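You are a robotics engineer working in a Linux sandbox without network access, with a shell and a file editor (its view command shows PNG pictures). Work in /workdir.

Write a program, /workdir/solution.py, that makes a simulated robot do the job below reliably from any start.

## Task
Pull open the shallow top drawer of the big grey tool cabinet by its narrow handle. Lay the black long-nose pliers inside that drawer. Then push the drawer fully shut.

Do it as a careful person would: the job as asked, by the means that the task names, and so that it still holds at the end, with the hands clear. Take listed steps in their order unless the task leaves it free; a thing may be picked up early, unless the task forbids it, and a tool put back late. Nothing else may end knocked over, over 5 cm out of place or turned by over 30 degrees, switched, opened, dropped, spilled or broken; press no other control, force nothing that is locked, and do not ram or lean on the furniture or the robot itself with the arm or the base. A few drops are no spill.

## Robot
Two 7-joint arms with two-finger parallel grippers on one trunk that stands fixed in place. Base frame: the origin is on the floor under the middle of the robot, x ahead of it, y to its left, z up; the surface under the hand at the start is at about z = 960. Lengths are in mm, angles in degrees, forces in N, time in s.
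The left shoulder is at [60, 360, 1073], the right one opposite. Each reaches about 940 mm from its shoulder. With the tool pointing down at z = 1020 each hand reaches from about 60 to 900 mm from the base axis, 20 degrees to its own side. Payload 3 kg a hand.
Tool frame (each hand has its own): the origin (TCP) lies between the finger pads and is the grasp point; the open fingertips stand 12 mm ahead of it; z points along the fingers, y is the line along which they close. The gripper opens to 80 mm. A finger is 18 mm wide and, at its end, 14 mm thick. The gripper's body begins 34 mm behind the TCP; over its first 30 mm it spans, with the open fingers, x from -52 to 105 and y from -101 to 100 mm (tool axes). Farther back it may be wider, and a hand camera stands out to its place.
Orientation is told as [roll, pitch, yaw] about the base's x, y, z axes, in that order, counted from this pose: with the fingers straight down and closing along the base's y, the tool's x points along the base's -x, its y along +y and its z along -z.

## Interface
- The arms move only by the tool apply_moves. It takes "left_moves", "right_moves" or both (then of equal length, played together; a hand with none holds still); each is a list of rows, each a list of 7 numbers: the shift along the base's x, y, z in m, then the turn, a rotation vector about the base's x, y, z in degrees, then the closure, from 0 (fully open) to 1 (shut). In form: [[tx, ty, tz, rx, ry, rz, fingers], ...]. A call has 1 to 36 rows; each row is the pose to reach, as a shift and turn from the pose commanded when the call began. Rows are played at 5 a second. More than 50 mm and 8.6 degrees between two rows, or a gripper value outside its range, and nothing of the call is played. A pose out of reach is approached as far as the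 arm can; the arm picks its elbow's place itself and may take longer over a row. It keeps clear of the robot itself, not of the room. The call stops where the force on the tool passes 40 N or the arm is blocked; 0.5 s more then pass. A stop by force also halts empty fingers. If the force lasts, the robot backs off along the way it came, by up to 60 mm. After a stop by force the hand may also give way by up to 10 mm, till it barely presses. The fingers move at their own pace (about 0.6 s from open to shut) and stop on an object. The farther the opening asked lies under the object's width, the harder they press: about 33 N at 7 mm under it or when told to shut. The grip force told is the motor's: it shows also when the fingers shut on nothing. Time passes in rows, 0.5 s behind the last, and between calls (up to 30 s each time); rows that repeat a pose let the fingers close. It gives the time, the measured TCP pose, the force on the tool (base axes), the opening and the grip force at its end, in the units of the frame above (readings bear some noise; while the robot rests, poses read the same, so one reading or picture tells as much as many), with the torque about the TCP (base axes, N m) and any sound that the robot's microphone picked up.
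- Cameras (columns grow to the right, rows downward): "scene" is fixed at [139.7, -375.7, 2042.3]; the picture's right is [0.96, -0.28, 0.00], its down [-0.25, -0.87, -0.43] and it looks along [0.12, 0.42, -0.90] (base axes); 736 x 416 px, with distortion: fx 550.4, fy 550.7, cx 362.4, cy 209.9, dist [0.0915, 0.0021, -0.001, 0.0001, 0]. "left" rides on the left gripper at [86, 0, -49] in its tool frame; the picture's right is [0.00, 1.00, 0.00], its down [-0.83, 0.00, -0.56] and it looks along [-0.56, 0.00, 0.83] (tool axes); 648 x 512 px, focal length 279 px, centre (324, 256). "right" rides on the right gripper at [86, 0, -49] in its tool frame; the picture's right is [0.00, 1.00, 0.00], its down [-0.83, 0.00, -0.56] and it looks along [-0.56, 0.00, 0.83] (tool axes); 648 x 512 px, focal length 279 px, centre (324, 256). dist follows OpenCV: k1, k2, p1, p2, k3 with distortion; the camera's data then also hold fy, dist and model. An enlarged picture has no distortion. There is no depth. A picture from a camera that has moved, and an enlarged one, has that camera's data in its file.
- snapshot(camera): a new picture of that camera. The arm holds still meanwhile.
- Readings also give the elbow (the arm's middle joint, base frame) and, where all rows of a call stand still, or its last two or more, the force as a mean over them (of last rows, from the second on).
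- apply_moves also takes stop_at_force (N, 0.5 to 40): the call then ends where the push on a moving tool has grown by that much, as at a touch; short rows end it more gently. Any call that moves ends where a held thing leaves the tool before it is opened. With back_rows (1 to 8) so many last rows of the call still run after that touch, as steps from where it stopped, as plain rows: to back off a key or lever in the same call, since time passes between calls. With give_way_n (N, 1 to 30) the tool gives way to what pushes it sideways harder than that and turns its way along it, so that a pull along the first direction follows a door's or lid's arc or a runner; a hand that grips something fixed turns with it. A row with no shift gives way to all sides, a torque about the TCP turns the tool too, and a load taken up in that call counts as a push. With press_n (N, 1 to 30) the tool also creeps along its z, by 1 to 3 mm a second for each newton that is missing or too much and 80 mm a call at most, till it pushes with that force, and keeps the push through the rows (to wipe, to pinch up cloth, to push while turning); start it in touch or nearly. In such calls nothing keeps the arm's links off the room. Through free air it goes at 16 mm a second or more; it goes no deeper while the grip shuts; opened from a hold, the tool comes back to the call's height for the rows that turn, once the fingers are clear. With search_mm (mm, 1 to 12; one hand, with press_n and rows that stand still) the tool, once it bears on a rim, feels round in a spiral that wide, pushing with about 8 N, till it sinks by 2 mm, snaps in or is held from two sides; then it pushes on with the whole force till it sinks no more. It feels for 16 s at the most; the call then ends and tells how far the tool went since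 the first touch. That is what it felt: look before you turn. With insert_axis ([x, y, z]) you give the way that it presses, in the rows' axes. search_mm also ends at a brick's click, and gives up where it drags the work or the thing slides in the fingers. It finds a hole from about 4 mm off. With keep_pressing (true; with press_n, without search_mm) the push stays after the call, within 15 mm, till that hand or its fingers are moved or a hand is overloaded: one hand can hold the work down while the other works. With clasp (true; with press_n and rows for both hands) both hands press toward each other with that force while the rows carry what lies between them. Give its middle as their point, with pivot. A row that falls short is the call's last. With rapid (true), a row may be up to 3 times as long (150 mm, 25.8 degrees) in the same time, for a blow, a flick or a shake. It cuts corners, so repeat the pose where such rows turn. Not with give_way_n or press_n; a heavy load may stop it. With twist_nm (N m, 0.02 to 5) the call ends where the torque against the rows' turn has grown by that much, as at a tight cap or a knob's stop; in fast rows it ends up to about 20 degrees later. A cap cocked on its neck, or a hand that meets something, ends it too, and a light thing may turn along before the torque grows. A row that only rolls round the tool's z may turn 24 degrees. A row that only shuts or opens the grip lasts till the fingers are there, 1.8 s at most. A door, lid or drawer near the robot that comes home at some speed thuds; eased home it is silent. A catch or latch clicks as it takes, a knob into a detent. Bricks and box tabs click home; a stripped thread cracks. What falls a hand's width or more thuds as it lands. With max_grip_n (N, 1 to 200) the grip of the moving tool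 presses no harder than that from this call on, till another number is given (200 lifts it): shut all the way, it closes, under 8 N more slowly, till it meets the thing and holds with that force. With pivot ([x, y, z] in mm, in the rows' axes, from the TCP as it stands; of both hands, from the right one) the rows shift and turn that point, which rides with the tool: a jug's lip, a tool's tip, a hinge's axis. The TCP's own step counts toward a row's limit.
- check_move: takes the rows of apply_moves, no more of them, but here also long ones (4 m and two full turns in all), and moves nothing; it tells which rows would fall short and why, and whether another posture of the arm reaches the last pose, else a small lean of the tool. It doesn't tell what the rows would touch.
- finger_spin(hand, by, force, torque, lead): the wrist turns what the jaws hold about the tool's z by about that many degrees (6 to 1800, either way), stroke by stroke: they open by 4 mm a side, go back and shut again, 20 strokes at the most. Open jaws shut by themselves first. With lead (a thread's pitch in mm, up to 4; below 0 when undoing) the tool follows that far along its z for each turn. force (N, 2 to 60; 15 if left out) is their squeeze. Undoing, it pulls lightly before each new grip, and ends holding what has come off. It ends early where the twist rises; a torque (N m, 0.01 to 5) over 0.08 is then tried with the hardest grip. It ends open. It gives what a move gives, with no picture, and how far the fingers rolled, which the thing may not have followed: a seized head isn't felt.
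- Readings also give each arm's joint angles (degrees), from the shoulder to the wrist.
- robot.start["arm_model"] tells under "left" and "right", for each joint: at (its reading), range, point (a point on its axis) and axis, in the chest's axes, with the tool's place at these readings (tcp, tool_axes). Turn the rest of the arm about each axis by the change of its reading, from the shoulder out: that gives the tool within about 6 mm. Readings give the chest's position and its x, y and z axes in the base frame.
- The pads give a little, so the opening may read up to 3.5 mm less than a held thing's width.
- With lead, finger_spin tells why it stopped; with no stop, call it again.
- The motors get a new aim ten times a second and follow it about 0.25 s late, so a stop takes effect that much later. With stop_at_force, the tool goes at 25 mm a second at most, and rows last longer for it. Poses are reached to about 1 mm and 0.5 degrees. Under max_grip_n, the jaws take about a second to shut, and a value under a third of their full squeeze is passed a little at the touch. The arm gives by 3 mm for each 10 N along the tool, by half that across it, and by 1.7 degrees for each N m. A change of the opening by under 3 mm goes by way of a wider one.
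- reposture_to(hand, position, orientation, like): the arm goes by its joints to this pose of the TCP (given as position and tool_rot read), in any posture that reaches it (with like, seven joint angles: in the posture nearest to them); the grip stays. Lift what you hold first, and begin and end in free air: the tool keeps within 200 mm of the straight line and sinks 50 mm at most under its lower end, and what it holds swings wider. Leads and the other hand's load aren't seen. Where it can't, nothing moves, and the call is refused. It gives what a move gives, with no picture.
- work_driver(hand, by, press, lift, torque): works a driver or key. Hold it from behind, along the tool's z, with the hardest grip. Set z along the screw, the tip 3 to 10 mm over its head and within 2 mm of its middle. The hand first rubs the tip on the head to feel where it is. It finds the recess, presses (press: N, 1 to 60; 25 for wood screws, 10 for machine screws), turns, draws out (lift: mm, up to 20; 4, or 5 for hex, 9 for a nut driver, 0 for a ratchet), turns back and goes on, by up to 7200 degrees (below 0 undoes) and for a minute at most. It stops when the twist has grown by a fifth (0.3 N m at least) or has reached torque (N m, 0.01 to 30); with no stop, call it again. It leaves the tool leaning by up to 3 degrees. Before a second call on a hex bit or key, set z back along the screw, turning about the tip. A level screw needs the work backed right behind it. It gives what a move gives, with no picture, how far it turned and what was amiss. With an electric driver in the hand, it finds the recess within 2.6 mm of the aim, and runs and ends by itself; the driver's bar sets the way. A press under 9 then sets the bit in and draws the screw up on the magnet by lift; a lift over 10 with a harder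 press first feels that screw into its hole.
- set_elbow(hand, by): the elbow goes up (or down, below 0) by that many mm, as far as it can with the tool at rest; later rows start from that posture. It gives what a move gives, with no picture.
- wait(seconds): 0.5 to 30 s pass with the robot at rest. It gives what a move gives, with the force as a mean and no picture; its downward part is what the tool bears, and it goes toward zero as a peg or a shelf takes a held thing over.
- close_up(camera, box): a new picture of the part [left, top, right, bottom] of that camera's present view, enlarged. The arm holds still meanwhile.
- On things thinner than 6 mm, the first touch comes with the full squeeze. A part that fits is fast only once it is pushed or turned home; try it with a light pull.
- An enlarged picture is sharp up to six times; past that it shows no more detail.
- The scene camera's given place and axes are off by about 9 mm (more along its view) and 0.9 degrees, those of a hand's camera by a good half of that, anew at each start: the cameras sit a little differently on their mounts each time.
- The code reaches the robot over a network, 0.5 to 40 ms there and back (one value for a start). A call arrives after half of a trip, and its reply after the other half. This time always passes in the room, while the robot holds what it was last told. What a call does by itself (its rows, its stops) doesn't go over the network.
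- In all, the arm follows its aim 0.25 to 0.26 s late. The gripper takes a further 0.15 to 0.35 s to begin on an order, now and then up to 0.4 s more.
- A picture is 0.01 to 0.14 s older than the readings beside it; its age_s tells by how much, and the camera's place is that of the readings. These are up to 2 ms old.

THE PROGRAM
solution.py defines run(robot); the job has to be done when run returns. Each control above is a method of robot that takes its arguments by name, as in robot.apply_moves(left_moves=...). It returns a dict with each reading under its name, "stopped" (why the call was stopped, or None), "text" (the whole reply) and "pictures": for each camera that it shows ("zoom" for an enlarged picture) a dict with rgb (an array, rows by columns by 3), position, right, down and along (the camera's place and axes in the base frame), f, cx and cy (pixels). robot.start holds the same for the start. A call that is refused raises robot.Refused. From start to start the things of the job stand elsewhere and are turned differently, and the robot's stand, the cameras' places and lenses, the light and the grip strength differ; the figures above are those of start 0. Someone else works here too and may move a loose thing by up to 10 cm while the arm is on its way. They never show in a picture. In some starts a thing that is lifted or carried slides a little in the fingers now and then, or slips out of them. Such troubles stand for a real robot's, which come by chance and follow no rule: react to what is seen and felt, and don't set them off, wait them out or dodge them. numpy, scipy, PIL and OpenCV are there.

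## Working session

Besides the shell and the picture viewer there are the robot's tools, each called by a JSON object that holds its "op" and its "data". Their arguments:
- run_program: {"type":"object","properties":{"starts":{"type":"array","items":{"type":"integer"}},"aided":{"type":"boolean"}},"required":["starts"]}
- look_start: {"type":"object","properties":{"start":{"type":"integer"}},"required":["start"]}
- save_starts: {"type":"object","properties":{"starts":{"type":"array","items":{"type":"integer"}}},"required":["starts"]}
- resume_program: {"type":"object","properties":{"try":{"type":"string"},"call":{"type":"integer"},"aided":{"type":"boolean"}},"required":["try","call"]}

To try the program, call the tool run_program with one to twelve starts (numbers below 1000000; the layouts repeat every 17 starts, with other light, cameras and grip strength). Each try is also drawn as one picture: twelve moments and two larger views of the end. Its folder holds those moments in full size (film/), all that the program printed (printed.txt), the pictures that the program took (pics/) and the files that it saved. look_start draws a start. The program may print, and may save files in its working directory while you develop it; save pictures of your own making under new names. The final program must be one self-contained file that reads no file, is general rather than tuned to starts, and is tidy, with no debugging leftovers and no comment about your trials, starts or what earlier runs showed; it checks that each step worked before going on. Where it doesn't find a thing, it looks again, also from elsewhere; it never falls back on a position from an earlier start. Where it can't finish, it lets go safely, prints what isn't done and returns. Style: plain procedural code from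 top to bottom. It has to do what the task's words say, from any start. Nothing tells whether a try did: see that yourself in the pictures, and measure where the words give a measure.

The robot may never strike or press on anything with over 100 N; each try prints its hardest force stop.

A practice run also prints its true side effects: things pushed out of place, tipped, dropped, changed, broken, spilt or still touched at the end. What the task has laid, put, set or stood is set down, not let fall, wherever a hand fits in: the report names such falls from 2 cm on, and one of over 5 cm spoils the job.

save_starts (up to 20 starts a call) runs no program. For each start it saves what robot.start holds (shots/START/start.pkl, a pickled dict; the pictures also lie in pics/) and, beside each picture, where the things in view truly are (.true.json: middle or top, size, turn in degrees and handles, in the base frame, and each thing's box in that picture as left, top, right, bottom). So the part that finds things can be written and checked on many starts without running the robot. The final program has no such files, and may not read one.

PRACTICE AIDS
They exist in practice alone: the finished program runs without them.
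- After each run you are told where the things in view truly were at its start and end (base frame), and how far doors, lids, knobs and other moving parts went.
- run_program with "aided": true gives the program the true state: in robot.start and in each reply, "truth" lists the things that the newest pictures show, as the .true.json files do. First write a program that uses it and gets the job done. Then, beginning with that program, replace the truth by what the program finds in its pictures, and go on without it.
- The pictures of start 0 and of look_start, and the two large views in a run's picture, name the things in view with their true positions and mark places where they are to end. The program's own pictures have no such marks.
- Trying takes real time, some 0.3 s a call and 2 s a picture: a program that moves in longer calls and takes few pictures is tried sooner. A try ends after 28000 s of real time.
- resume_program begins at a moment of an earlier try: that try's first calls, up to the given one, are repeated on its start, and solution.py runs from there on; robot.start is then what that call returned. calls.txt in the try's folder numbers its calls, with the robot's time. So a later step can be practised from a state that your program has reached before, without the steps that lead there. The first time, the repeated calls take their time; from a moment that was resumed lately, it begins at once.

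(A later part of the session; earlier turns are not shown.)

```bash
cd /workdir && ls && wc -l src/*.py && cat src/a_head.py && cat src/b_see.py
```

```text
__pycache__
build.sh
dv.py
ed.py
ev.sh
exp_drag.py
exp_grip.py
exp_grip2.py
exp_grip3.py
head.py
kin.py
lg.sh
lib.py
mc.py
mcc.py
mcs.py
mcv.py
mkexp.sh
mont.py
pics
runs
shots
solution.py
src
src_017
start0
t1.py
t2.py
t2b.py
t3.py
t4.py
t5.py
t6.py
t7.py
t8.py
v1.png
   50 src/a_head.py
  311 src/b_see.py
  267 src/c_plan.py
  438 src/d_job.py
   53 src/z_dev.py
 1119 total
"""Open the tool cabinet's top drawer, lay the long-nose pliers in it and shut it again.

Lengths are in mm and angles in degrees. A tool pose is a position and [roll, pitch, yaw].
The cabinet's own frame has its origin on the floor under the middle of the shut handle's
front face, with x into the cabinet and y to the left.
"""
import functools
import itertools

import cv2
import numpy as np
from scipy import ndimage, optimize
from scipy.spatial.transform import Rotation

# The robot.
DOWN = np.diag([-1.0, 1.0, -1.0])
SIDE = {"left": 1.0, "right": -1.0}
SHOULDER = {"left": np.array([60.0, 360.0, 1073.0]), "right": np.array([60.0, -360.0, 1073.0])}
FULL_GAP, FULL_GRIP, GENTLE_GRIP = 80.0, 200.0, 5.0
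# The gripper's body, the block on its back, the camera with its bracket, and the last links (tool axes).
HAND_BOXES = [((-26, -103, -100), (26, 103, -34)), ((-33, -55, -100), (33, 55, -42)), ((-53, -25, -92), (0, 25, -42)),
              ((66, -22, -75), (106, 22, -33)), ((30, -12, -110), (80, 12, -55)), ((-50, -92, -260), (50, 92, -100))]
# The black pad's outline as the hand camera sees it: tool x, outward from its face, tool z.
PAD = np.array([[9, 9.9, 11.4], [9, -0.6, 11.4], [-2, -0.9, 11.9], [-7, -0.4, 8.0],
                [-9, 1.2, 3.4], [-9, 0.9, -3.9], [-9, 9.4, -4.1], [9, 9.4, -4.3]])

# The cabinet.
MAT_Z, RIM_Z, HANDLE_Z, FLOOR_Z, WALL_Z = 960.0, 968.0, 916.0, 852.0, 928.0
MAT_FRONT, MAT_BACK, MAT_HALF = 43.5, 480.5, 328.0
FACE_X, INSIDE_X, INSIDE_HALF, HANDLE_HALF, LIP_HEIGHT = 35.0, 52.0, 296.0, 290.0, 24.0

# One half of the pliers, as lines about the rivet with the nose along x.
PLIERS_HALF = [
    [(-10, 11), (-22, 15)],
    [(-22, 19), (-40, 24), (-60, 27.5), (-80, 29), (-100, 28.3), (-120, 25.5), (-126, 19.5),
     (-120, 13.5), (-100, 15), (-80, 16), (-60, 14), (-40, 9.5), (-26, 6), (-22, 19)],
    [(-24, 7.5), (-10, 4.5)],
    [(-6, -10.5), (0, -11.3), (13, -11.5), (52, -1.5)],
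    [(14, -1.5), (15, -7.5), (30, -4.5)],
    [(3.6, 0), (2.5, 2.5), (0, 3.6), (-2.5, 2.5), (-3.6, 0)],
]
PLIERS_MIDDLE, NOSE_X = 6.5, 20.0
PLIERS_SEEN = 0.52
# Places to pinch the pliers: along them, across them, slant of the sides, width, cost.
# The first lie near the balance point. The others have parallel sides, so a leaning hand can't squeeze them out.
LIFT_SPOTS = [(-41, 0, 0, 51, 0.0), (-56, 20.2, -9, 14, 0.3), (-56, -20.2, 9, 14, 0.3), (-36, 0, 0, 49, 0.6)]
DRAG_SPOTS = [(6, 0, 0, 23, 0.0), (-88, 0, 0, 58, 0.2), (-58, 20.5, -8, 14, 0.3), (-58, -20.5, 8, 14, 0.3),
              (-88, 22.3, 2, 14, 0.3), (-88, -22.3, -2, 14, 0.3), (-110, 20.6, 6, 14, 0.6), (-110, -20.6, -6, 14, 0.6),
              (15, 0, 0, 23, 0.8), (26, 0, 0, 22, 4.0)]
CARRY_Z, HIGH_Z = 1070.0, 1130.0


# ---------------------------------------------------------------- geometry

def turn_z(yaw):
    cos, sin = np.cos(np.radians(yaw)), np.sin(np.radians(yaw))
    return np.array([[cos, -sin, 0.0], [sin, cos, 0.0], [0.0, 0.0, 1.0]])


def tool_axes(angles):
    return Rotation.from_euler("xyz", angles, degrees=True).as_matrix() @ DOWN


def wrap(angle):
    return (angle + 180.0) % 360.0 - 180.0


def frame(origin, yaw):
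    return {"origin": np.array(origin, float), "yaw": float(yaw), "axes": turn_z(yaw)}


def to_base(place, points):
    return np.asarray(points, float) @ place["axes"].T + place["origin"]


def to_local(place, points):
    return (np.asarray(points, float) - place["origin"]) @ place["axes"]


def grid(xs, ys, z):
    return np.stack(np.broadcast_arrays(xs[:, None], ys[None, :], float(z)), -1)


def along_line(corners, spacing):
    """Evenly spread points on a polyline, and the line's direction at each."""
    points, directions = [], []
    corners = np.asarray(corners, float)
    for a, b in zip(corners[:-1], corners[1:]):
        length = np.linalg.norm(b - a)
        n = max(1, round(length / spacing))
        points += [a + (b - a) * (k + 0.5) / n for k in range(n)]
        directions += [(b - a) / length] * n
    return np.array(points), np.array(directions)


def path_poses(start, poses, step):
    """The poses of a path through these corners, cut into steps that fit a row."""
    path = [start]
    for position, angles in poses:
        first, turn = path[-1]
        count = int(max(np.linalg.norm(position - first) / step, np.abs(np.subtract(angles, turn)).sum() / 8.0)) + 1
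        path += zip(np.linspace(first, position, count + 1)[1:], np.linspace(turn, angles, count + 1)[1:])
    return path


@functools.cache
def half_outline(spacing):
    return [np.vstack(part) for part in zip(*(along_line(line, spacing) for line in PLIERS_HALF))]


def pliers_half(side, yaw, spacing=3.0):
    """Outline of one half of the pliers: points and directions as complex numbers."""
    return [part @ [1, side * 1j] * np.exp(1j * np.radians(yaw)) for part in half_outline(spacing)]


def pliers_outline(yaw, spread, spacing=3.0):
    halves = [pliers_half(side, yaw - side * spread / 2, spacing) for side in (1, -1)]
    return [np.concatenate(part) for part in zip(*halves)]


def pliers_points(pliers):
    flat = pliers_outline(0.0, pliers["spread"], 4.0)[0]
    return to_base(pliers, np.c_[flat.real, flat.imag, np.zeros(len(flat))])


# ---------------------------------------------------------------- pictures

def project(view, points):
    ray = np.asarray(points, float) - view["position"]
    depth = np.maximum(ray @ view["along"], 1.0)
    return np.stack([view["cx"] + view["f"] * (ray @ view["right"]) / depth,
                     view["cy"] + view["f"] * (ray @ view["down"]) / depth], -1)


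def covered(view, points):
    """The part of the view that these points span."""
    mask = np.zeros(view["rgb"].shape[:2], np.uint8)
    return cv2.fillConvexPoly(mask, cv2.convexHull(project(view, points).clip(-3e4, 3e4).astype(np.int32)), 1) > 0


def sample(image, pixels):
    pixels = pixels.astype(np.float32)
    if image.dtype == bool:
        return sample(image.astype(np.float32), pixels) > 0.99
    return cv2.remap(image, pixels[..., 0], pixels[..., 1], cv2.INTER_LINEAR)


def log_grey(rgb):
    return np.log(rgb.astype(np.float32).mean(2) + 8.0)


def camera_error(picture, position, angles, gap):
    """How far the hand camera sits from its given place, in its own axes, by the pads it sees."""
    grey = cv2.GaussianBlur(log_grey(picture["rgb"]), (0, 0), 0.8)
    axes = np.array([picture["right"], picture["down"], picture["along"]])
    outline = along_line(np.vstack([PAD, PAD[:1]]), 1.5)[0] + [0, gap / 2, 0]
    pads = np.array([outline * [1, -1, 1], outline]) @ tool_axes(angles).T + position
    flat = project(picture, pads)
    step = np.roll(flat, -1, 1) - np.roll(flat, 1, 1)
    outward = step[..., ::-1] * [1, -1] / np.linalg.norm(step, axis=2, keepdims=True)
    outward *= np.sign(((flat - flat.mean(1, keepdims=True)) * outward).sum((1, 2)))[:, None, None]
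    pads, outward = (pads.reshape(-1, 3) - picture["position"]) @ axes.T, outward.reshape(-1, 2)
    best = np.zeros(3)
    for reach, spacing, width in ((15, 1.25, 3.5), (2, 0.4, 1.8), (0.6, 0.15, 1.2)):
        steps = np.arange(-reach, reach + 1e-6, spacing)
        trials = best + np.array(list(itertools.product(steps, repeat=3)))
        seen = pads - trials[:, None]
        pixels = seen[..., :2] / seen[..., 2:] * picture["f"] + [picture["cx"], picture["cy"]]
        rise = sample(grey, pixels + width * outward) - sample(grey, pixels - width * outward)
        scores = np.tanh(rise / 0.7).mean(1)
        best = trials[scores.argmax()]
    return best, float(scores.max())


def make_view(picture, error, position, angles, gap):
    """A picture with the camera's place corrected and the hand's own fingers masked out."""
    view = dict(picture, grey=log_grey(picture["rgb"]))
    view["position"] = picture["position"] + error @ [picture["right"], picture["down"], picture["along"]]
    view["clear"] = np.zeros(view["grey"].shape, bool)
    view["clear"][2:-2, 2:-2] = True
    parts = [itertools.product((-20, 20), (-90, 90), (-32,))]
    for side in (1, -1):
        tip = itertools.product((-10, 10), (side * (gap / 2 - 1.5), side * (gap / 2 + 16)), (13, -10))
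        root = itertools.product((-12, 12), (side * (gap / 2 + 4), side * (gap / 2 + 28)), (-34,))
        parts.append([*tip, *root])
    for part in parts:
        view["clear"] &= ~covered(view, np.array(list(part), float) @ tool_axes(angles).T + position)
    return view


def flatten(view, points):
    """The view's log brightness at these points, and where it shows them."""
    pixels = project(view, points)
    return sample(view["grey"], pixels), sample(view["clear"], pixels)


def mat_scores(views, poses, width):
    """How well a dark mat inside a bright rim fits the views, for cabinet poses (x, y, yaw)."""
    corners = [(MAT_FRONT, -MAT_HALF), (MAT_BACK, -MAT_HALF), (MAT_BACK, MAT_HALF), (MAT_FRONT, MAT_HALF)]
    points, directions = along_line(corners + corners[:1], 22.0)
    points, outward = points @ [1, 1j], directions @ [1, 1j] * -1j
    turn, shift = np.exp(1j * np.radians(poses[:, 2:])), poses[:, :1] + 1j * poses[:, 1:2]
    total, count = 0.0, 0.0
    for view in views:
        rings = [(points + side * width * outward) * turn + shift for side in (1, -1)]
        (outer, a), (inner, b) = [
            flatten(view, np.stack(np.broadcast_arrays(ring.real, ring.imag, RIM_Z), -1)) for ring in rings]
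        total = total + (np.tanh((outer - inner) / 0.8) * (a & b)).sum(1)
        count = count + (a & b).sum(1)
    return total / np.maximum(count, 0.5 * len(points) * len(views))


def find_cabinet(views):
    """The cabinet's frame from the mat on its top, or None."""
    coarse = np.array(list(itertools.product(range(300, 800, 16), range(-700, 700, 16), range(-24, 25, 4))), float)
    scores = np.concatenate([mat_scores(views, part, 14.0) for part in np.array_split(coarse, 8)])
    results = []
    for best in coarse[np.argsort(-scores)[:4]]:
        for spacing, width in ((5.0, 8.0), (2.0, 4.0), (0.6, 2.5)):
            trials = best + np.array(list(itertools.product(range(-4, 5), repeat=3))) * [spacing, spacing, spacing / 6]
            scores = mat_scores(views, trials, width)
            best = trials[scores.argmax()]
        results.append((float(scores.max()), *best))
    score, x, y, yaw = max(results)
    return dict(frame([x, y, 0.0], yaw), score=score) if score > 0.3 else None


def edge_field(view, points, blur):
    """Edge directions on a grid of points, as doubled angles whose size saturates with contrast."""
    grey, seen = flatten(view, points)
    slope = ndimage.gaussian_filter(grey, blur, order=(1, 0)) + 1j * ndimage.gaussian_filter(grey, blur, order=(0, 1))
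    seen = ndimage.binary_erosion(seen, iterations=2)
    power = np.abs(slope) ** 2
    floor = 3.0 * np.median(power[seen]) + 2e-5 if seen.any() else 1.0
    return (-slope ** 2 / (power + floor) * seen).astype(np.complex64), seen


def outline_score(field, seen, points, directions):
    """How well outline points (complex, in cells of the field) lie along its edges."""
    cells = np.array([points.real, points.imag])
    fit = (ndimage.map_coordinates(field, cells, order=1) * np.conj(directions) ** 2).real
    visible = ndimage.map_coordinates(seen, cells, order=0)
    return fit.sum() / max(visible.sum(), 0.7 * len(points))


def refine_pliers(view, guess):
    """The pliers' pose that fits the view best near a guess, with its score."""
    points = to_base(guess, grid(np.arange(-165.0, 90), np.arange(-90.0, 90), 0))
    best = np.array([0.0, 0.0, 0.0, guess["spread"]])
    for blur, size in ((2.2, 3.0), (1.0, 1.0)):
        field, seen = edge_field(view, points, blur)

        def misfit(x):
            outline, directions = pliers_outline(x[2], np.clip(x[3], 0, 30))
            return -outline_score(field, seen, outline + complex(165 + x[0], 90 + x[1]), directions)

        simplex = best + np.vstack([np.zeros(4), size * np.eye(4)])
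        fit = optimize.minimize(misfit, best, method="Nelder-Mead",
                                options={"initial_simplex": simplex, "xatol": 0.15, "fatol": 1e-3})
        best = fit.x
    found = frame(to_base(guess, [best[0], best[1], 0]), wrap(guess["yaw"] + best[2]))
    return dict(found, spread=float(np.clip(best[3], 0, 30)), score=-float(fit.fun))


def search_pliers(view, place, x_range, y_range, z, yaws=range(0, 360, 3)):
    """The best fit of the pliers with their rivet in a rectangle of the frame `place`."""
    cell, border, bins = 2.0, 68, 16
    xs, ys = [np.arange(low - border * cell, high + border * cell, cell) for low, high in (x_range, y_range)]
    field, _ = edge_field(view, to_base(place, grid(xs, ys, z)), 0.9)
    responses = [cv2.GaussianBlur((field * np.exp(-2j * np.pi * k / bins)).real.astype(np.float32), (0, 0), 0.7)
                 for k in range(bins)]
    rows, columns = len(xs) - 2 * border, len(ys) - 2 * border
    halves = {}

    def half_score(side, yaw):
        if (side, yaw % 360) not in halves:
            points, directions = pliers_half(side, yaw, 6.0)
            total = np.zeros((rows, columns), np.float32)
            for point, direction in zip(points / cell + border * (1 + 1j), directions):
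                i, j = round(point.real), round(point.imag)
                total += responses[round(np.angle(direction) / np.pi * bins) % bins][i:i + rows, j:j + columns]
            halves[side, yaw % 360] = total / len(points)
        return halves[side, yaw % 360]

    peaks = []
    for yaw, spread in itertools.product(yaws, range(0, 31, 3)):
        scores = half_score(1, yaw) + half_score(-1, yaw + spread)
        i, j = np.unravel_index(scores.argmax(), scores.shape)
        peaks.append((scores[i, j] - 0.002 * spread, xs[i + border], ys[j + border], yaw + spread / 2, spread))
    guesses = []
    for _, x, y, yaw, spread in sorted(peaks, reverse=True):
        guess = dict(frame(to_base(place, [x, y, z]), place["yaw"] + yaw), spread=spread)
        if len(guesses) < 3 and all(np.linalg.norm(guess["origin"] - other["origin"]) > 8 for other in guesses):
            guesses.append(guess)
    return max((refine_pliers(view, guess) for guess in guesses), key=lambda found: found["score"])


def without_pliers(view, pliers):
    """Where the view shows something other than the fingers and the pliers."""
    points = np.vstack([pliers_points(pliers) + corner for corner in itertools.product((-6, 6), repeat=3)])
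    return view["clear"] & ~covered(view, points)


def without_specks(mask, cells):
    labels, count = ndimage.label(mask)
    return np.isin(labels, 1 + np.flatnonzero(np.bincount(labels.ravel(), minlength=count + 1)[1:] > cells))


def standing_on_mat(views, cabinet, pliers):
    """Points that fill the tall things on the mat: what no view shows to be bare mat."""
    xs, ys = np.arange(MAT_FRONT, MAT_BACK, 5.0), np.arange(-MAT_HALF, MAT_HALF, 5.0)
    corners = list(itertools.product((MAT_FRONT + 10, MAT_BACK - 14), (10 - MAT_HALF, MAT_HALF - 10)))
    masks = []
    for view in views:
        known = without_pliers(view, pliers)
        for z in (MAT_Z, RIM_Z):
            known &= covered(view, to_base(cabinet, [(x, y, z) for x, y in corners]))
        rgb = cv2.GaussianBlur(view["rgb"], (0, 0), 1.0).astype(np.float32) + 8.0
        if not known.any():
            continue
        grey = rgb.mean(2)
        bare = np.median(rgb[known & (grey <= np.percentile(grey[known], 65))], 0)
        ratio = np.log(rgb / bare)
        thing = (ratio.mean(2) > 0.42) | (np.ptp(ratio, axis=2) > 0.35)
        thing = ndimage.binary_dilation(ndimage.binary_closing(thing & known, iterations=3))
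        masks.append((view, thing & known, ~thing & known))
    top = np.zeros((len(xs), len(ys)))
    for z in (995.0, 1005.0, 1015.0, 1025.0, 1035.0):
        points = to_base(cabinet, grid(xs, ys, z))
        shown, free = np.zeros(top.shape, bool), np.zeros(top.shape, bool)
        for view, thing, bare in masks:
            pixels = project(view, points)
            shown |= sample(thing, pixels)
            free |= sample(bare, pixels)
        top[ndimage.binary_opening(shown & ~free, np.ones((2, 2)))] = z + 5.0
    return columns(cabinet, xs, ys, top * without_specks(top > 0, 30), MAT_Z)


def lying_in_drawer(view, cabinet, opening, pliers):
    """Points that fill the tools on the open drawer's floor, and the floor that is out of sight."""
    xs, ys = np.arange(INSIDE_X + 12 - opening, FACE_X, 2.0), np.arange(25 - INSIDE_HALF, INSIDE_HALF - 25, 2.0)
    pixels = project(view, to_base(cabinet, grid(xs, ys, FLOOR_Z + 14)))
    known = sample(without_pliers(view, pliers), pixels)
    colour = np.log(cv2.medianBlur(sample(view["rgb"], pixels), 3) + 8.0)
    ratio = colour - ndimage.median_filter(colour, size=(1, 61, 1), mode="reflect")
    stands_out = ndimage.binary_opening((np.abs(ratio.mean(2)) > 0.25) | (np.ptp(ratio, axis=2) > 0.25), np.ones((2, 2)))
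    edges = np.abs(ndimage.gaussian_filter(colour.mean(2), (1.5, 0.8), order=(0, 1)))
    thing = (stands_out | (edges > 0.04 + 3 * np.median(edges))) & ndimage.binary_erosion(known, iterations=3, border_value=1)
    thing = ndimage.binary_fill_holes(ndimage.binary_closing(without_specks(thing, 40), iterations=4))
    top = np.where(thing | ~sample(view["clear"], pixels), FLOOR_Z + 32, 0.0)
    return columns(cabinet, xs[::2], ys[::2], top[::2, ::2], FLOOR_Z)


def columns(place, xs, ys, top, floor):
    """Points on the top and the sides of a height map."""
    tops = (top > 0) & ((ndimage.minimum_filter(top, 3) < top) | (np.indices(top.shape) % 2 == 0).all(0))
    points = [grid(xs, ys, 0)[tops] + top[tops][:, None] * [0, 0, 1]]
    for z in np.arange(floor + 4, top.max(), 12.0):
        filled = top > z
        points.append(grid(xs, ys, z)[filled & ~ndimage.binary_erosion(filled)])
    return to_base(place, np.vstack(points))
```

```bash
cd /workdir && cat src/c_plan.py
```

```text
# ---------------------------------------------------------------- room for the hand

def cabinet_points(cabinet, opening):
    """Points on the mat's rim, the wall behind, the cabinet's face and the open drawer's walls."""
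    front, half = INSIDE_X - opening, INSIDE_HALF
    lines = []
    for grow in (0, 9):
        a, b, c = MAT_FRONT - grow, MAT_BACK + grow, MAT_HALF + grow
        lines.append(([(a, -c), (b, -c), (b, c), (a, c), (a, -c)], (MAT_Z + 2, RIM_Z), 4.0))
    lines.append(([(MAT_BACK + 20, -450), (MAT_BACK + 20, 450)], np.arange(MAT_Z, 1250, 25), 20.0))
    lines.append(([(FACE_X, -half), (FACE_X, half)], (WALL_Z, WALL_Z + 18), 8.0))
    lines.append(([(FACE_X, -half), (front, -half), (front, half), (FACE_X, half)], np.linspace(FLOOR_Z + 4, WALL_Z, 5), 8.0))
    lines.append(([(-opening, -half), (-opening, half)], (WALL_Z,), 8.0))
    points = []
    for corners, heights, spacing in lines:
        flat = along_line(corners, spacing)[0]
        points += [np.c_[flat, np.full(len(flat), z)] for z in heights]
    return to_base(cabinet, np.vstack(points))


def unwrap_yaw(hand, position, yaw):
    """The same yaw, counted so that turning to it stays within the wrist's range."""
    reach = position - SHOULDER[hand]
    middle = np.degrees(np.arctan2(reach[1], reach[0])) - 45.0 * SIDE[hand]
    return middle + wrap(yaw - middle)


def wrist_centre(hand, position, axes):
    flange = position - 207.0 * axes[:, 2]
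    inward = SHOULDER[hand] - flange
    inward = inward - (inward @ axes[:, 2]) * axes[:, 2]
    return flange + 88.0 * inward / np.linalg.norm(inward)


def spare_length(hand, position, axes):
    return 719.0 - np.linalg.norm(wrist_centre(hand, position, axes) - SHOULDER[hand])


def spare_reach(hand, position, axes):
    """How much farther the arm could stretch at this pose; negative where it can't take it."""
    inward = (wrist_centre(hand, position, axes) - position) @ axes
    roll = wrap(SIDE[hand] * np.degrees(np.arctan2(inward[1], inward[0])) + 45.0)
    return spare_length(hand, position, axes) if abs(roll) < 152 else -1.0


def within_reach(hand, position, angles):
    """The position, drawn level toward the shoulder as far as these angles need."""
    position, axes = np.array(position, float), tool_axes(angles)
    for _ in range(120):
        if spare_length(hand, position, axes) > 20:
            break
        position[:2] += 0.005 * (SHOULDER[hand] - position)[:2]
    return position


def box_distance(points, boxes):
    """The least distance between points and boxes given by two corners, 40 at the most."""
    lows, highs = np.array(boxes, float).transpose(1, 0, 2)
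    near = points[((points > lows.min(0) - 40) & (points < highs.max(0) + 40)).all(1)][:, None]
    return float(np.linalg.norm(np.clip(near, lows, highs) - near, axis=2).min(initial=40.0))


def finger_room(points, position, axes, gap, between=False):
    """The distance of these points from the open fingers, and with `between` from all that they close on."""
    local = (points - position) @ axes
    local[:, 1] = np.abs(local[:, 1])
    inner = 0.0 if between else gap / 2
    return box_distance(local, [((-9, inner, -9), (9, gap / 2 + 14, 12)), ((-11, inner, -34), (11, gap / 2 + 26, -12))])


def body_room(points, hand, position, axes):
    """The distance of the gripper's body, its camera and the wrist from these points."""
    near = points[points[:, 2] > position[2] + 14 - 110 * np.linalg.norm(axes[:2, 2])]
    room = box_distance((near - position) @ axes, HAND_BOXES)
    wrist = wrist_centre(hand, position, axes)
    for centre in (wrist, wrist + 0.15 * (SHOULDER[hand] - wrist)):
        room = min(room, np.linalg.norm(near - centre, axis=1).min(initial=500.0) - 72.0)
    return room


def room_map(points):
    """The level distance from these points, on a grid of 2 mm."""
    corner = points[:, :2].min(0) - 700.0
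    cells = np.round((points[:, :2] - corner) / 2).astype(int)
    free = np.ones(cells.max(0) + 350, bool)
    free[cells[:, 0], cells[:, 1]] = False
    return corner, 2.0 * ndimage.distance_transform_edt(free)


def flat_room(rooms, points):
    corner, distance = rooms
    return float(ndimage.map_coordinates(distance, ((points[:, :2] - corner) / 2).T, order=1, mode="nearest").min())


def pinch_pose(pliers, hand, spot, flip, pitch, skew=0):
    """The tool pose that pinches a spot of the pliers with the fingertips on the surface."""
    hinge = -np.sign(spot[1]) * pliers["spread"] / 2
    position = to_base(pliers, turn_z(hinge) @ [spot[0], spot[1], 0])
    position[2] += 12 * np.cos(np.radians(pitch)) + 9 * abs(np.sin(np.radians(pitch))) - PLIERS_MIDDLE
    return position, np.array([0.0, pitch, unwrap_yaw(hand, position, pliers["yaw"] + hinge + spot[2] + flip + skew)])


def pinches(pliers, hands, obstacles, spots, pitches=(0,), skews=(0,), margin=0.0):
    """The ways to pinch the pliers that are in reach and touch nothing else, the best first."""
    outline = pliers_points(pliers)
    around = obstacles[np.abs(obstacles - pliers["origin"]).max(1) < 230]
    found = []
    for hand, *how in itertools.product(hands, spots, (0, 180), pitches, skews):
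        spot, _, pitch, skew = how
        position, angles = pinch_pose(pliers, hand, *how)
        axes = tool_axes(angles)
        reach = min(spare_reach(hand, position, axes), spare_reach(hand, position + [0, 0, 70], axes))
        if reach < 6 + 2 * margin or box_distance((outline - position) @ axes, HAND_BOXES) < 4 + PLIERS_MIDDLE:
            continue
        body = body_room(obstacles, hand, position, axes)
        if body < 9 + margin:
            continue
        gaps = [min(spot[3] + extra, FULL_GAP) for extra in (10, 14, 20, 26, 36)[:4 + bool(skew)]]
        rooms = [min(finger_room(outline, position, axes, gap) + 1.5,
                     finger_room(around, position, axes, gap, True), 9.0) for gap in gaps]
        if max(rooms) < 4:
            continue
        turned = abs(angles[2] - unwrap_yaw(hand, position, 0.0)) / 400
        cost = (spot[4] + abs(pitch) / 45 + abs(skew) / 20 + turned + 0.3 * (hand != hands[0]) + (9 - max(rooms)) / 5
                + max(0.0, 28 - body) / 10 + max(0.0, 30 - reach) / 20)
        found.append({"cost": cost, "hand": hand, "how": how, "gap": gaps[np.argmax(rooms)],
                      "position": position, "angles": angles})
    return sorted(found, key=lambda pinch: pinch["cost"])


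def finger_places(pinch):
    """Two points that, as obstacles, bar the fingers from this pinch."""
    return pinch["position"] + np.outer([1, -1], tool_axes(pinch["angles"])[:, 1]) * (pinch["gap"] / 2 + 4) + [0, 0, 2]


def lifting_pinches(pliers, hands, obstacles, cabinet, margin=0.0):
    """Upright pinches near the pliers' balance point; none while they lie partly under the cabinet's top."""
    if pliers["origin"][2] < WALL_Z and to_local(cabinet, pliers_points(pliers))[:, 0].max() > FACE_X - 6:
        return []
    return pinches(pliers, hands, obstacles, LIFT_SPOTS, margin=margin)


def dragging_pinches(pliers, hands, obstacles, skews):
    """The best pinch of each kind to drag with. A skewed one turns the pliers into line as it shuts."""
    options = pinches(pliers, hands, obstacles, DRAG_SPOTS, (0, -10, -18, 15, 26, 35, 42), skews)
    kinds = {(pinch["hand"], *pinch["how"][:2], pinch["how"][2] > 20, pinch["how"][3]): pinch for pinch in options[::-1]}
    for pinch in kinds.values():
        position, angles = pinch_pose(pliers, pinch["hand"], *pinch["how"][:3])
        pinch["held"] = (pliers_points(pliers) - position) @ tool_axes(angles)
    return sorted(kinds.values(), key=lambda pinch: pinch["cost"])[:24]


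def drag_end(pinch, goal):
    position, angles = pinch_pose(goal, pinch["hand"], *pinch["how"][:3])
    return position, pinch["angles"] + wrap(angles - pinch["angles"])


def first_drag(options, goals, obstacles, fits):
    """The first goal to which one of these pinches can drag the pliers, together with that pinch. Or None."""
    for goal in goals if options else ():
        for pinch in options:
            hand = pinch["hand"]
            for position, angles in path_poses(drag_end(pinch, goal), [(pinch["position"], pinch["angles"])], 9.0):
                axes = tool_axes(angles)
                if (abs(unwrap_yaw(hand, position, angles[2]) - angles[2]) > 1 or spare_reach(hand, position, axes) < 5
                        or not fits(pinch["held"] @ axes.T + position) or body_room(obstacles, hand, position, axes) < 8.5
                        or finger_room(obstacles, position, axes, pinch["gap"]) < 3):
                    break
            else:
                return dict(pinch, goal=goal)
    return None


def plan_drag(pliers, hands, obstacles, cabinet, opening):
    """A pinch that slides the pliers to where they can be lifted, or else to where a second drag can. Or None."""
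    floor = pliers["origin"][2] - PLIERS_MIDDLE
    rooms = room_map(obstacles[np.abs(obstacles[:, 2] - floor) < 12])
    front, half = (MAT_FRONT, MAT_HALF) if floor > WALL_Z else (INSIDE_X - opening, INSIDE_HALF)

    def room(points):
        x, y, _ = to_local(cabinet, points).T
        return min(flat_room(rooms, points), x.min() - front, MAT_BACK - x.max(), half - np.abs(y).max())

    def fits(points):
        return room(points) > tightest

    @functools.cache
    def lift_margin(k):
        return next((margin for margin in (9, 3) if lifting_pinches(places[k], hands, obstacles, cabinet, margin)), 0)

    def goals(margin):
        return (place for k, place in enumerate(places) if lift_margin(k) == margin)

    tightest, middle = min(room(pliers_points(pliers)) - 1.0, 4.0), to_base(pliers, [LIFT_SPOTS[0][0], 0, 0])
    moves = itertools.product(range(-240, 121, 15), range(-150, 151, 15), range(-80, 81, 20))
    places = [dict(pliers, **frame(turn_z(turn) @ (pliers["origin"] - middle) + middle + [x, y, 0], pliers["yaw"] + turn))
              for x, y, turn in sorted(moves, key=lambda move: np.hypot(*move[:2]) + 2 * abs(move[2]))[1:]]
    places = [place for place in places if room(pliers_points(place)) > 8]
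    options = []
    for skews in ((0,), (-15, 15, -30, 30, -45, 45)):
        more = dragging_pinches(pliers, hands, obstacles, skews)
        plan = first_drag(more, itertools.islice(itertools.chain(goals(9), goals(3)), 250), obstacles, fits)
        if plan:
            return plan
        options += more
    halfway = filter(None, (first_drag(options, [place], obstacles, fits) for place in places[:400]))
    for plan in itertools.islice(halfway, 0, 80, 2):
        onward = dragging_pinches(plan["goal"], hands, obstacles, (0,))
        if first_drag(onward, itertools.islice(goals(9), 0, 120, 3), obstacles, fits):
            return plan
    return None


def plan_laying(hand, start, angles, gap, pliers, cabinet, opening, obstacles, avoid):
    """The tool pose that lays the pliers, pinched at this pose, on the freest floor of the drawer, or None."""
    low = obstacles[obstacles[:, 2] < WALL_Z + 1]
    rooms = room_map(low)
    held = (pliers_points(pliers) - start) @ turn_z(angles[2])
    z = FLOOR_Z + start[2] - pliers["origin"][2] + PLIERS_MIDDLE
    options = []
    for heading in (0, 180):
        yaw = cabinet["yaw"] + heading + angles[2] - pliers["yaw"]
        outline, axes = held @ turn_z(yaw).T, tool_axes([0, 0, yaw])
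        for x, y in itertools.product(np.arange(INSIDE_X + 60 - opening, FACE_X - 60, 6.0), range(-210, 211, 10)):
            position = to_base(cabinet, [x, y, z])
            room = flat_room(rooms, outline + position)
            if room > 8 and all(np.linalg.norm((position - other)[:2]) > 50 for other in avoid):
                turned = np.array([0.0, 0.0, unwrap_yaw(hand, position, yaw)])
                cost = -min(room, 40.0) + abs(position[1] - start[1]) / 25 + abs(turned[2] - angles[2]) / 30
                options.append((cost, position, turned, axes))
    best = None
    for cost, position, turned, axes in sorted(options, key=lambda option: option[0]):
        if best is not None and cost > best[0]:
            break
        if min(spare_reach(hand, position + [0, 0, up], axes) for up in (0, 200)) < 20:
            continue
        room = min(body_room(obstacles, hand, position, axes), finger_room(low, position, axes, gap) + 4)
        cost += 2 * max(0.0, 14 - room)
        if room > 6 and (best is None or cost < best[0]):
            best = (cost, position, turned)
    return None if best is None else best[1:]


def plan_carry(hand, start, angles, pliers, laying, cabinet, obstacles):
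    """Poses that take the pinched pliers over their place in the drawer, as low as the things around allow."""
    goal, turned = laying
    if pliers["origin"][2] < WALL_Z:
        return [(start + [0, 0, 45], angles), (np.append(goal[:2], start[2] + 45), turned)]
    tall = obstacles[obstacles[:, 2] > RIM_Z + 10]
    rooms = room_map(tall)
    edges = [to_base(cabinet, [FACE_X - 30, y, 0]) for y in range(-240, 241, 15)]
    edge = min(edges, key=lambda point: np.linalg.norm((point - start)[:2]) + np.linalg.norm((goal - point)[:2])
               - 4 * min(flat_room(rooms, np.linspace(start, point, 40)[8:]), 120.0))
    held = (pliers_points(pliers) - start) @ tool_axes(angles)

    def room(position, facing):
        axes = tool_axes(facing)
        return min(flat_room(rooms, held @ axes.T + position), body_room(tall, hand, position, axes),
                   finger_room(tall, position, axes, 56.0))

    needed = min(room(start, angles) - 1.0, 18.0)
    for z, yaw in itertools.product(np.linspace(start[2] + 28, CARRY_Z, 5), (turned[2], angles[2])):
        way = [(np.append(start[:2], z), angles), (np.append(edge[:2], z), [0.0, 0.0, yaw]), (np.append(goal[:2], z), turned)]
        if z == CARRY_Z or all(room(*step) > needed for step in path_poses(way[0], way[1:], 15.0)):
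            return way
```

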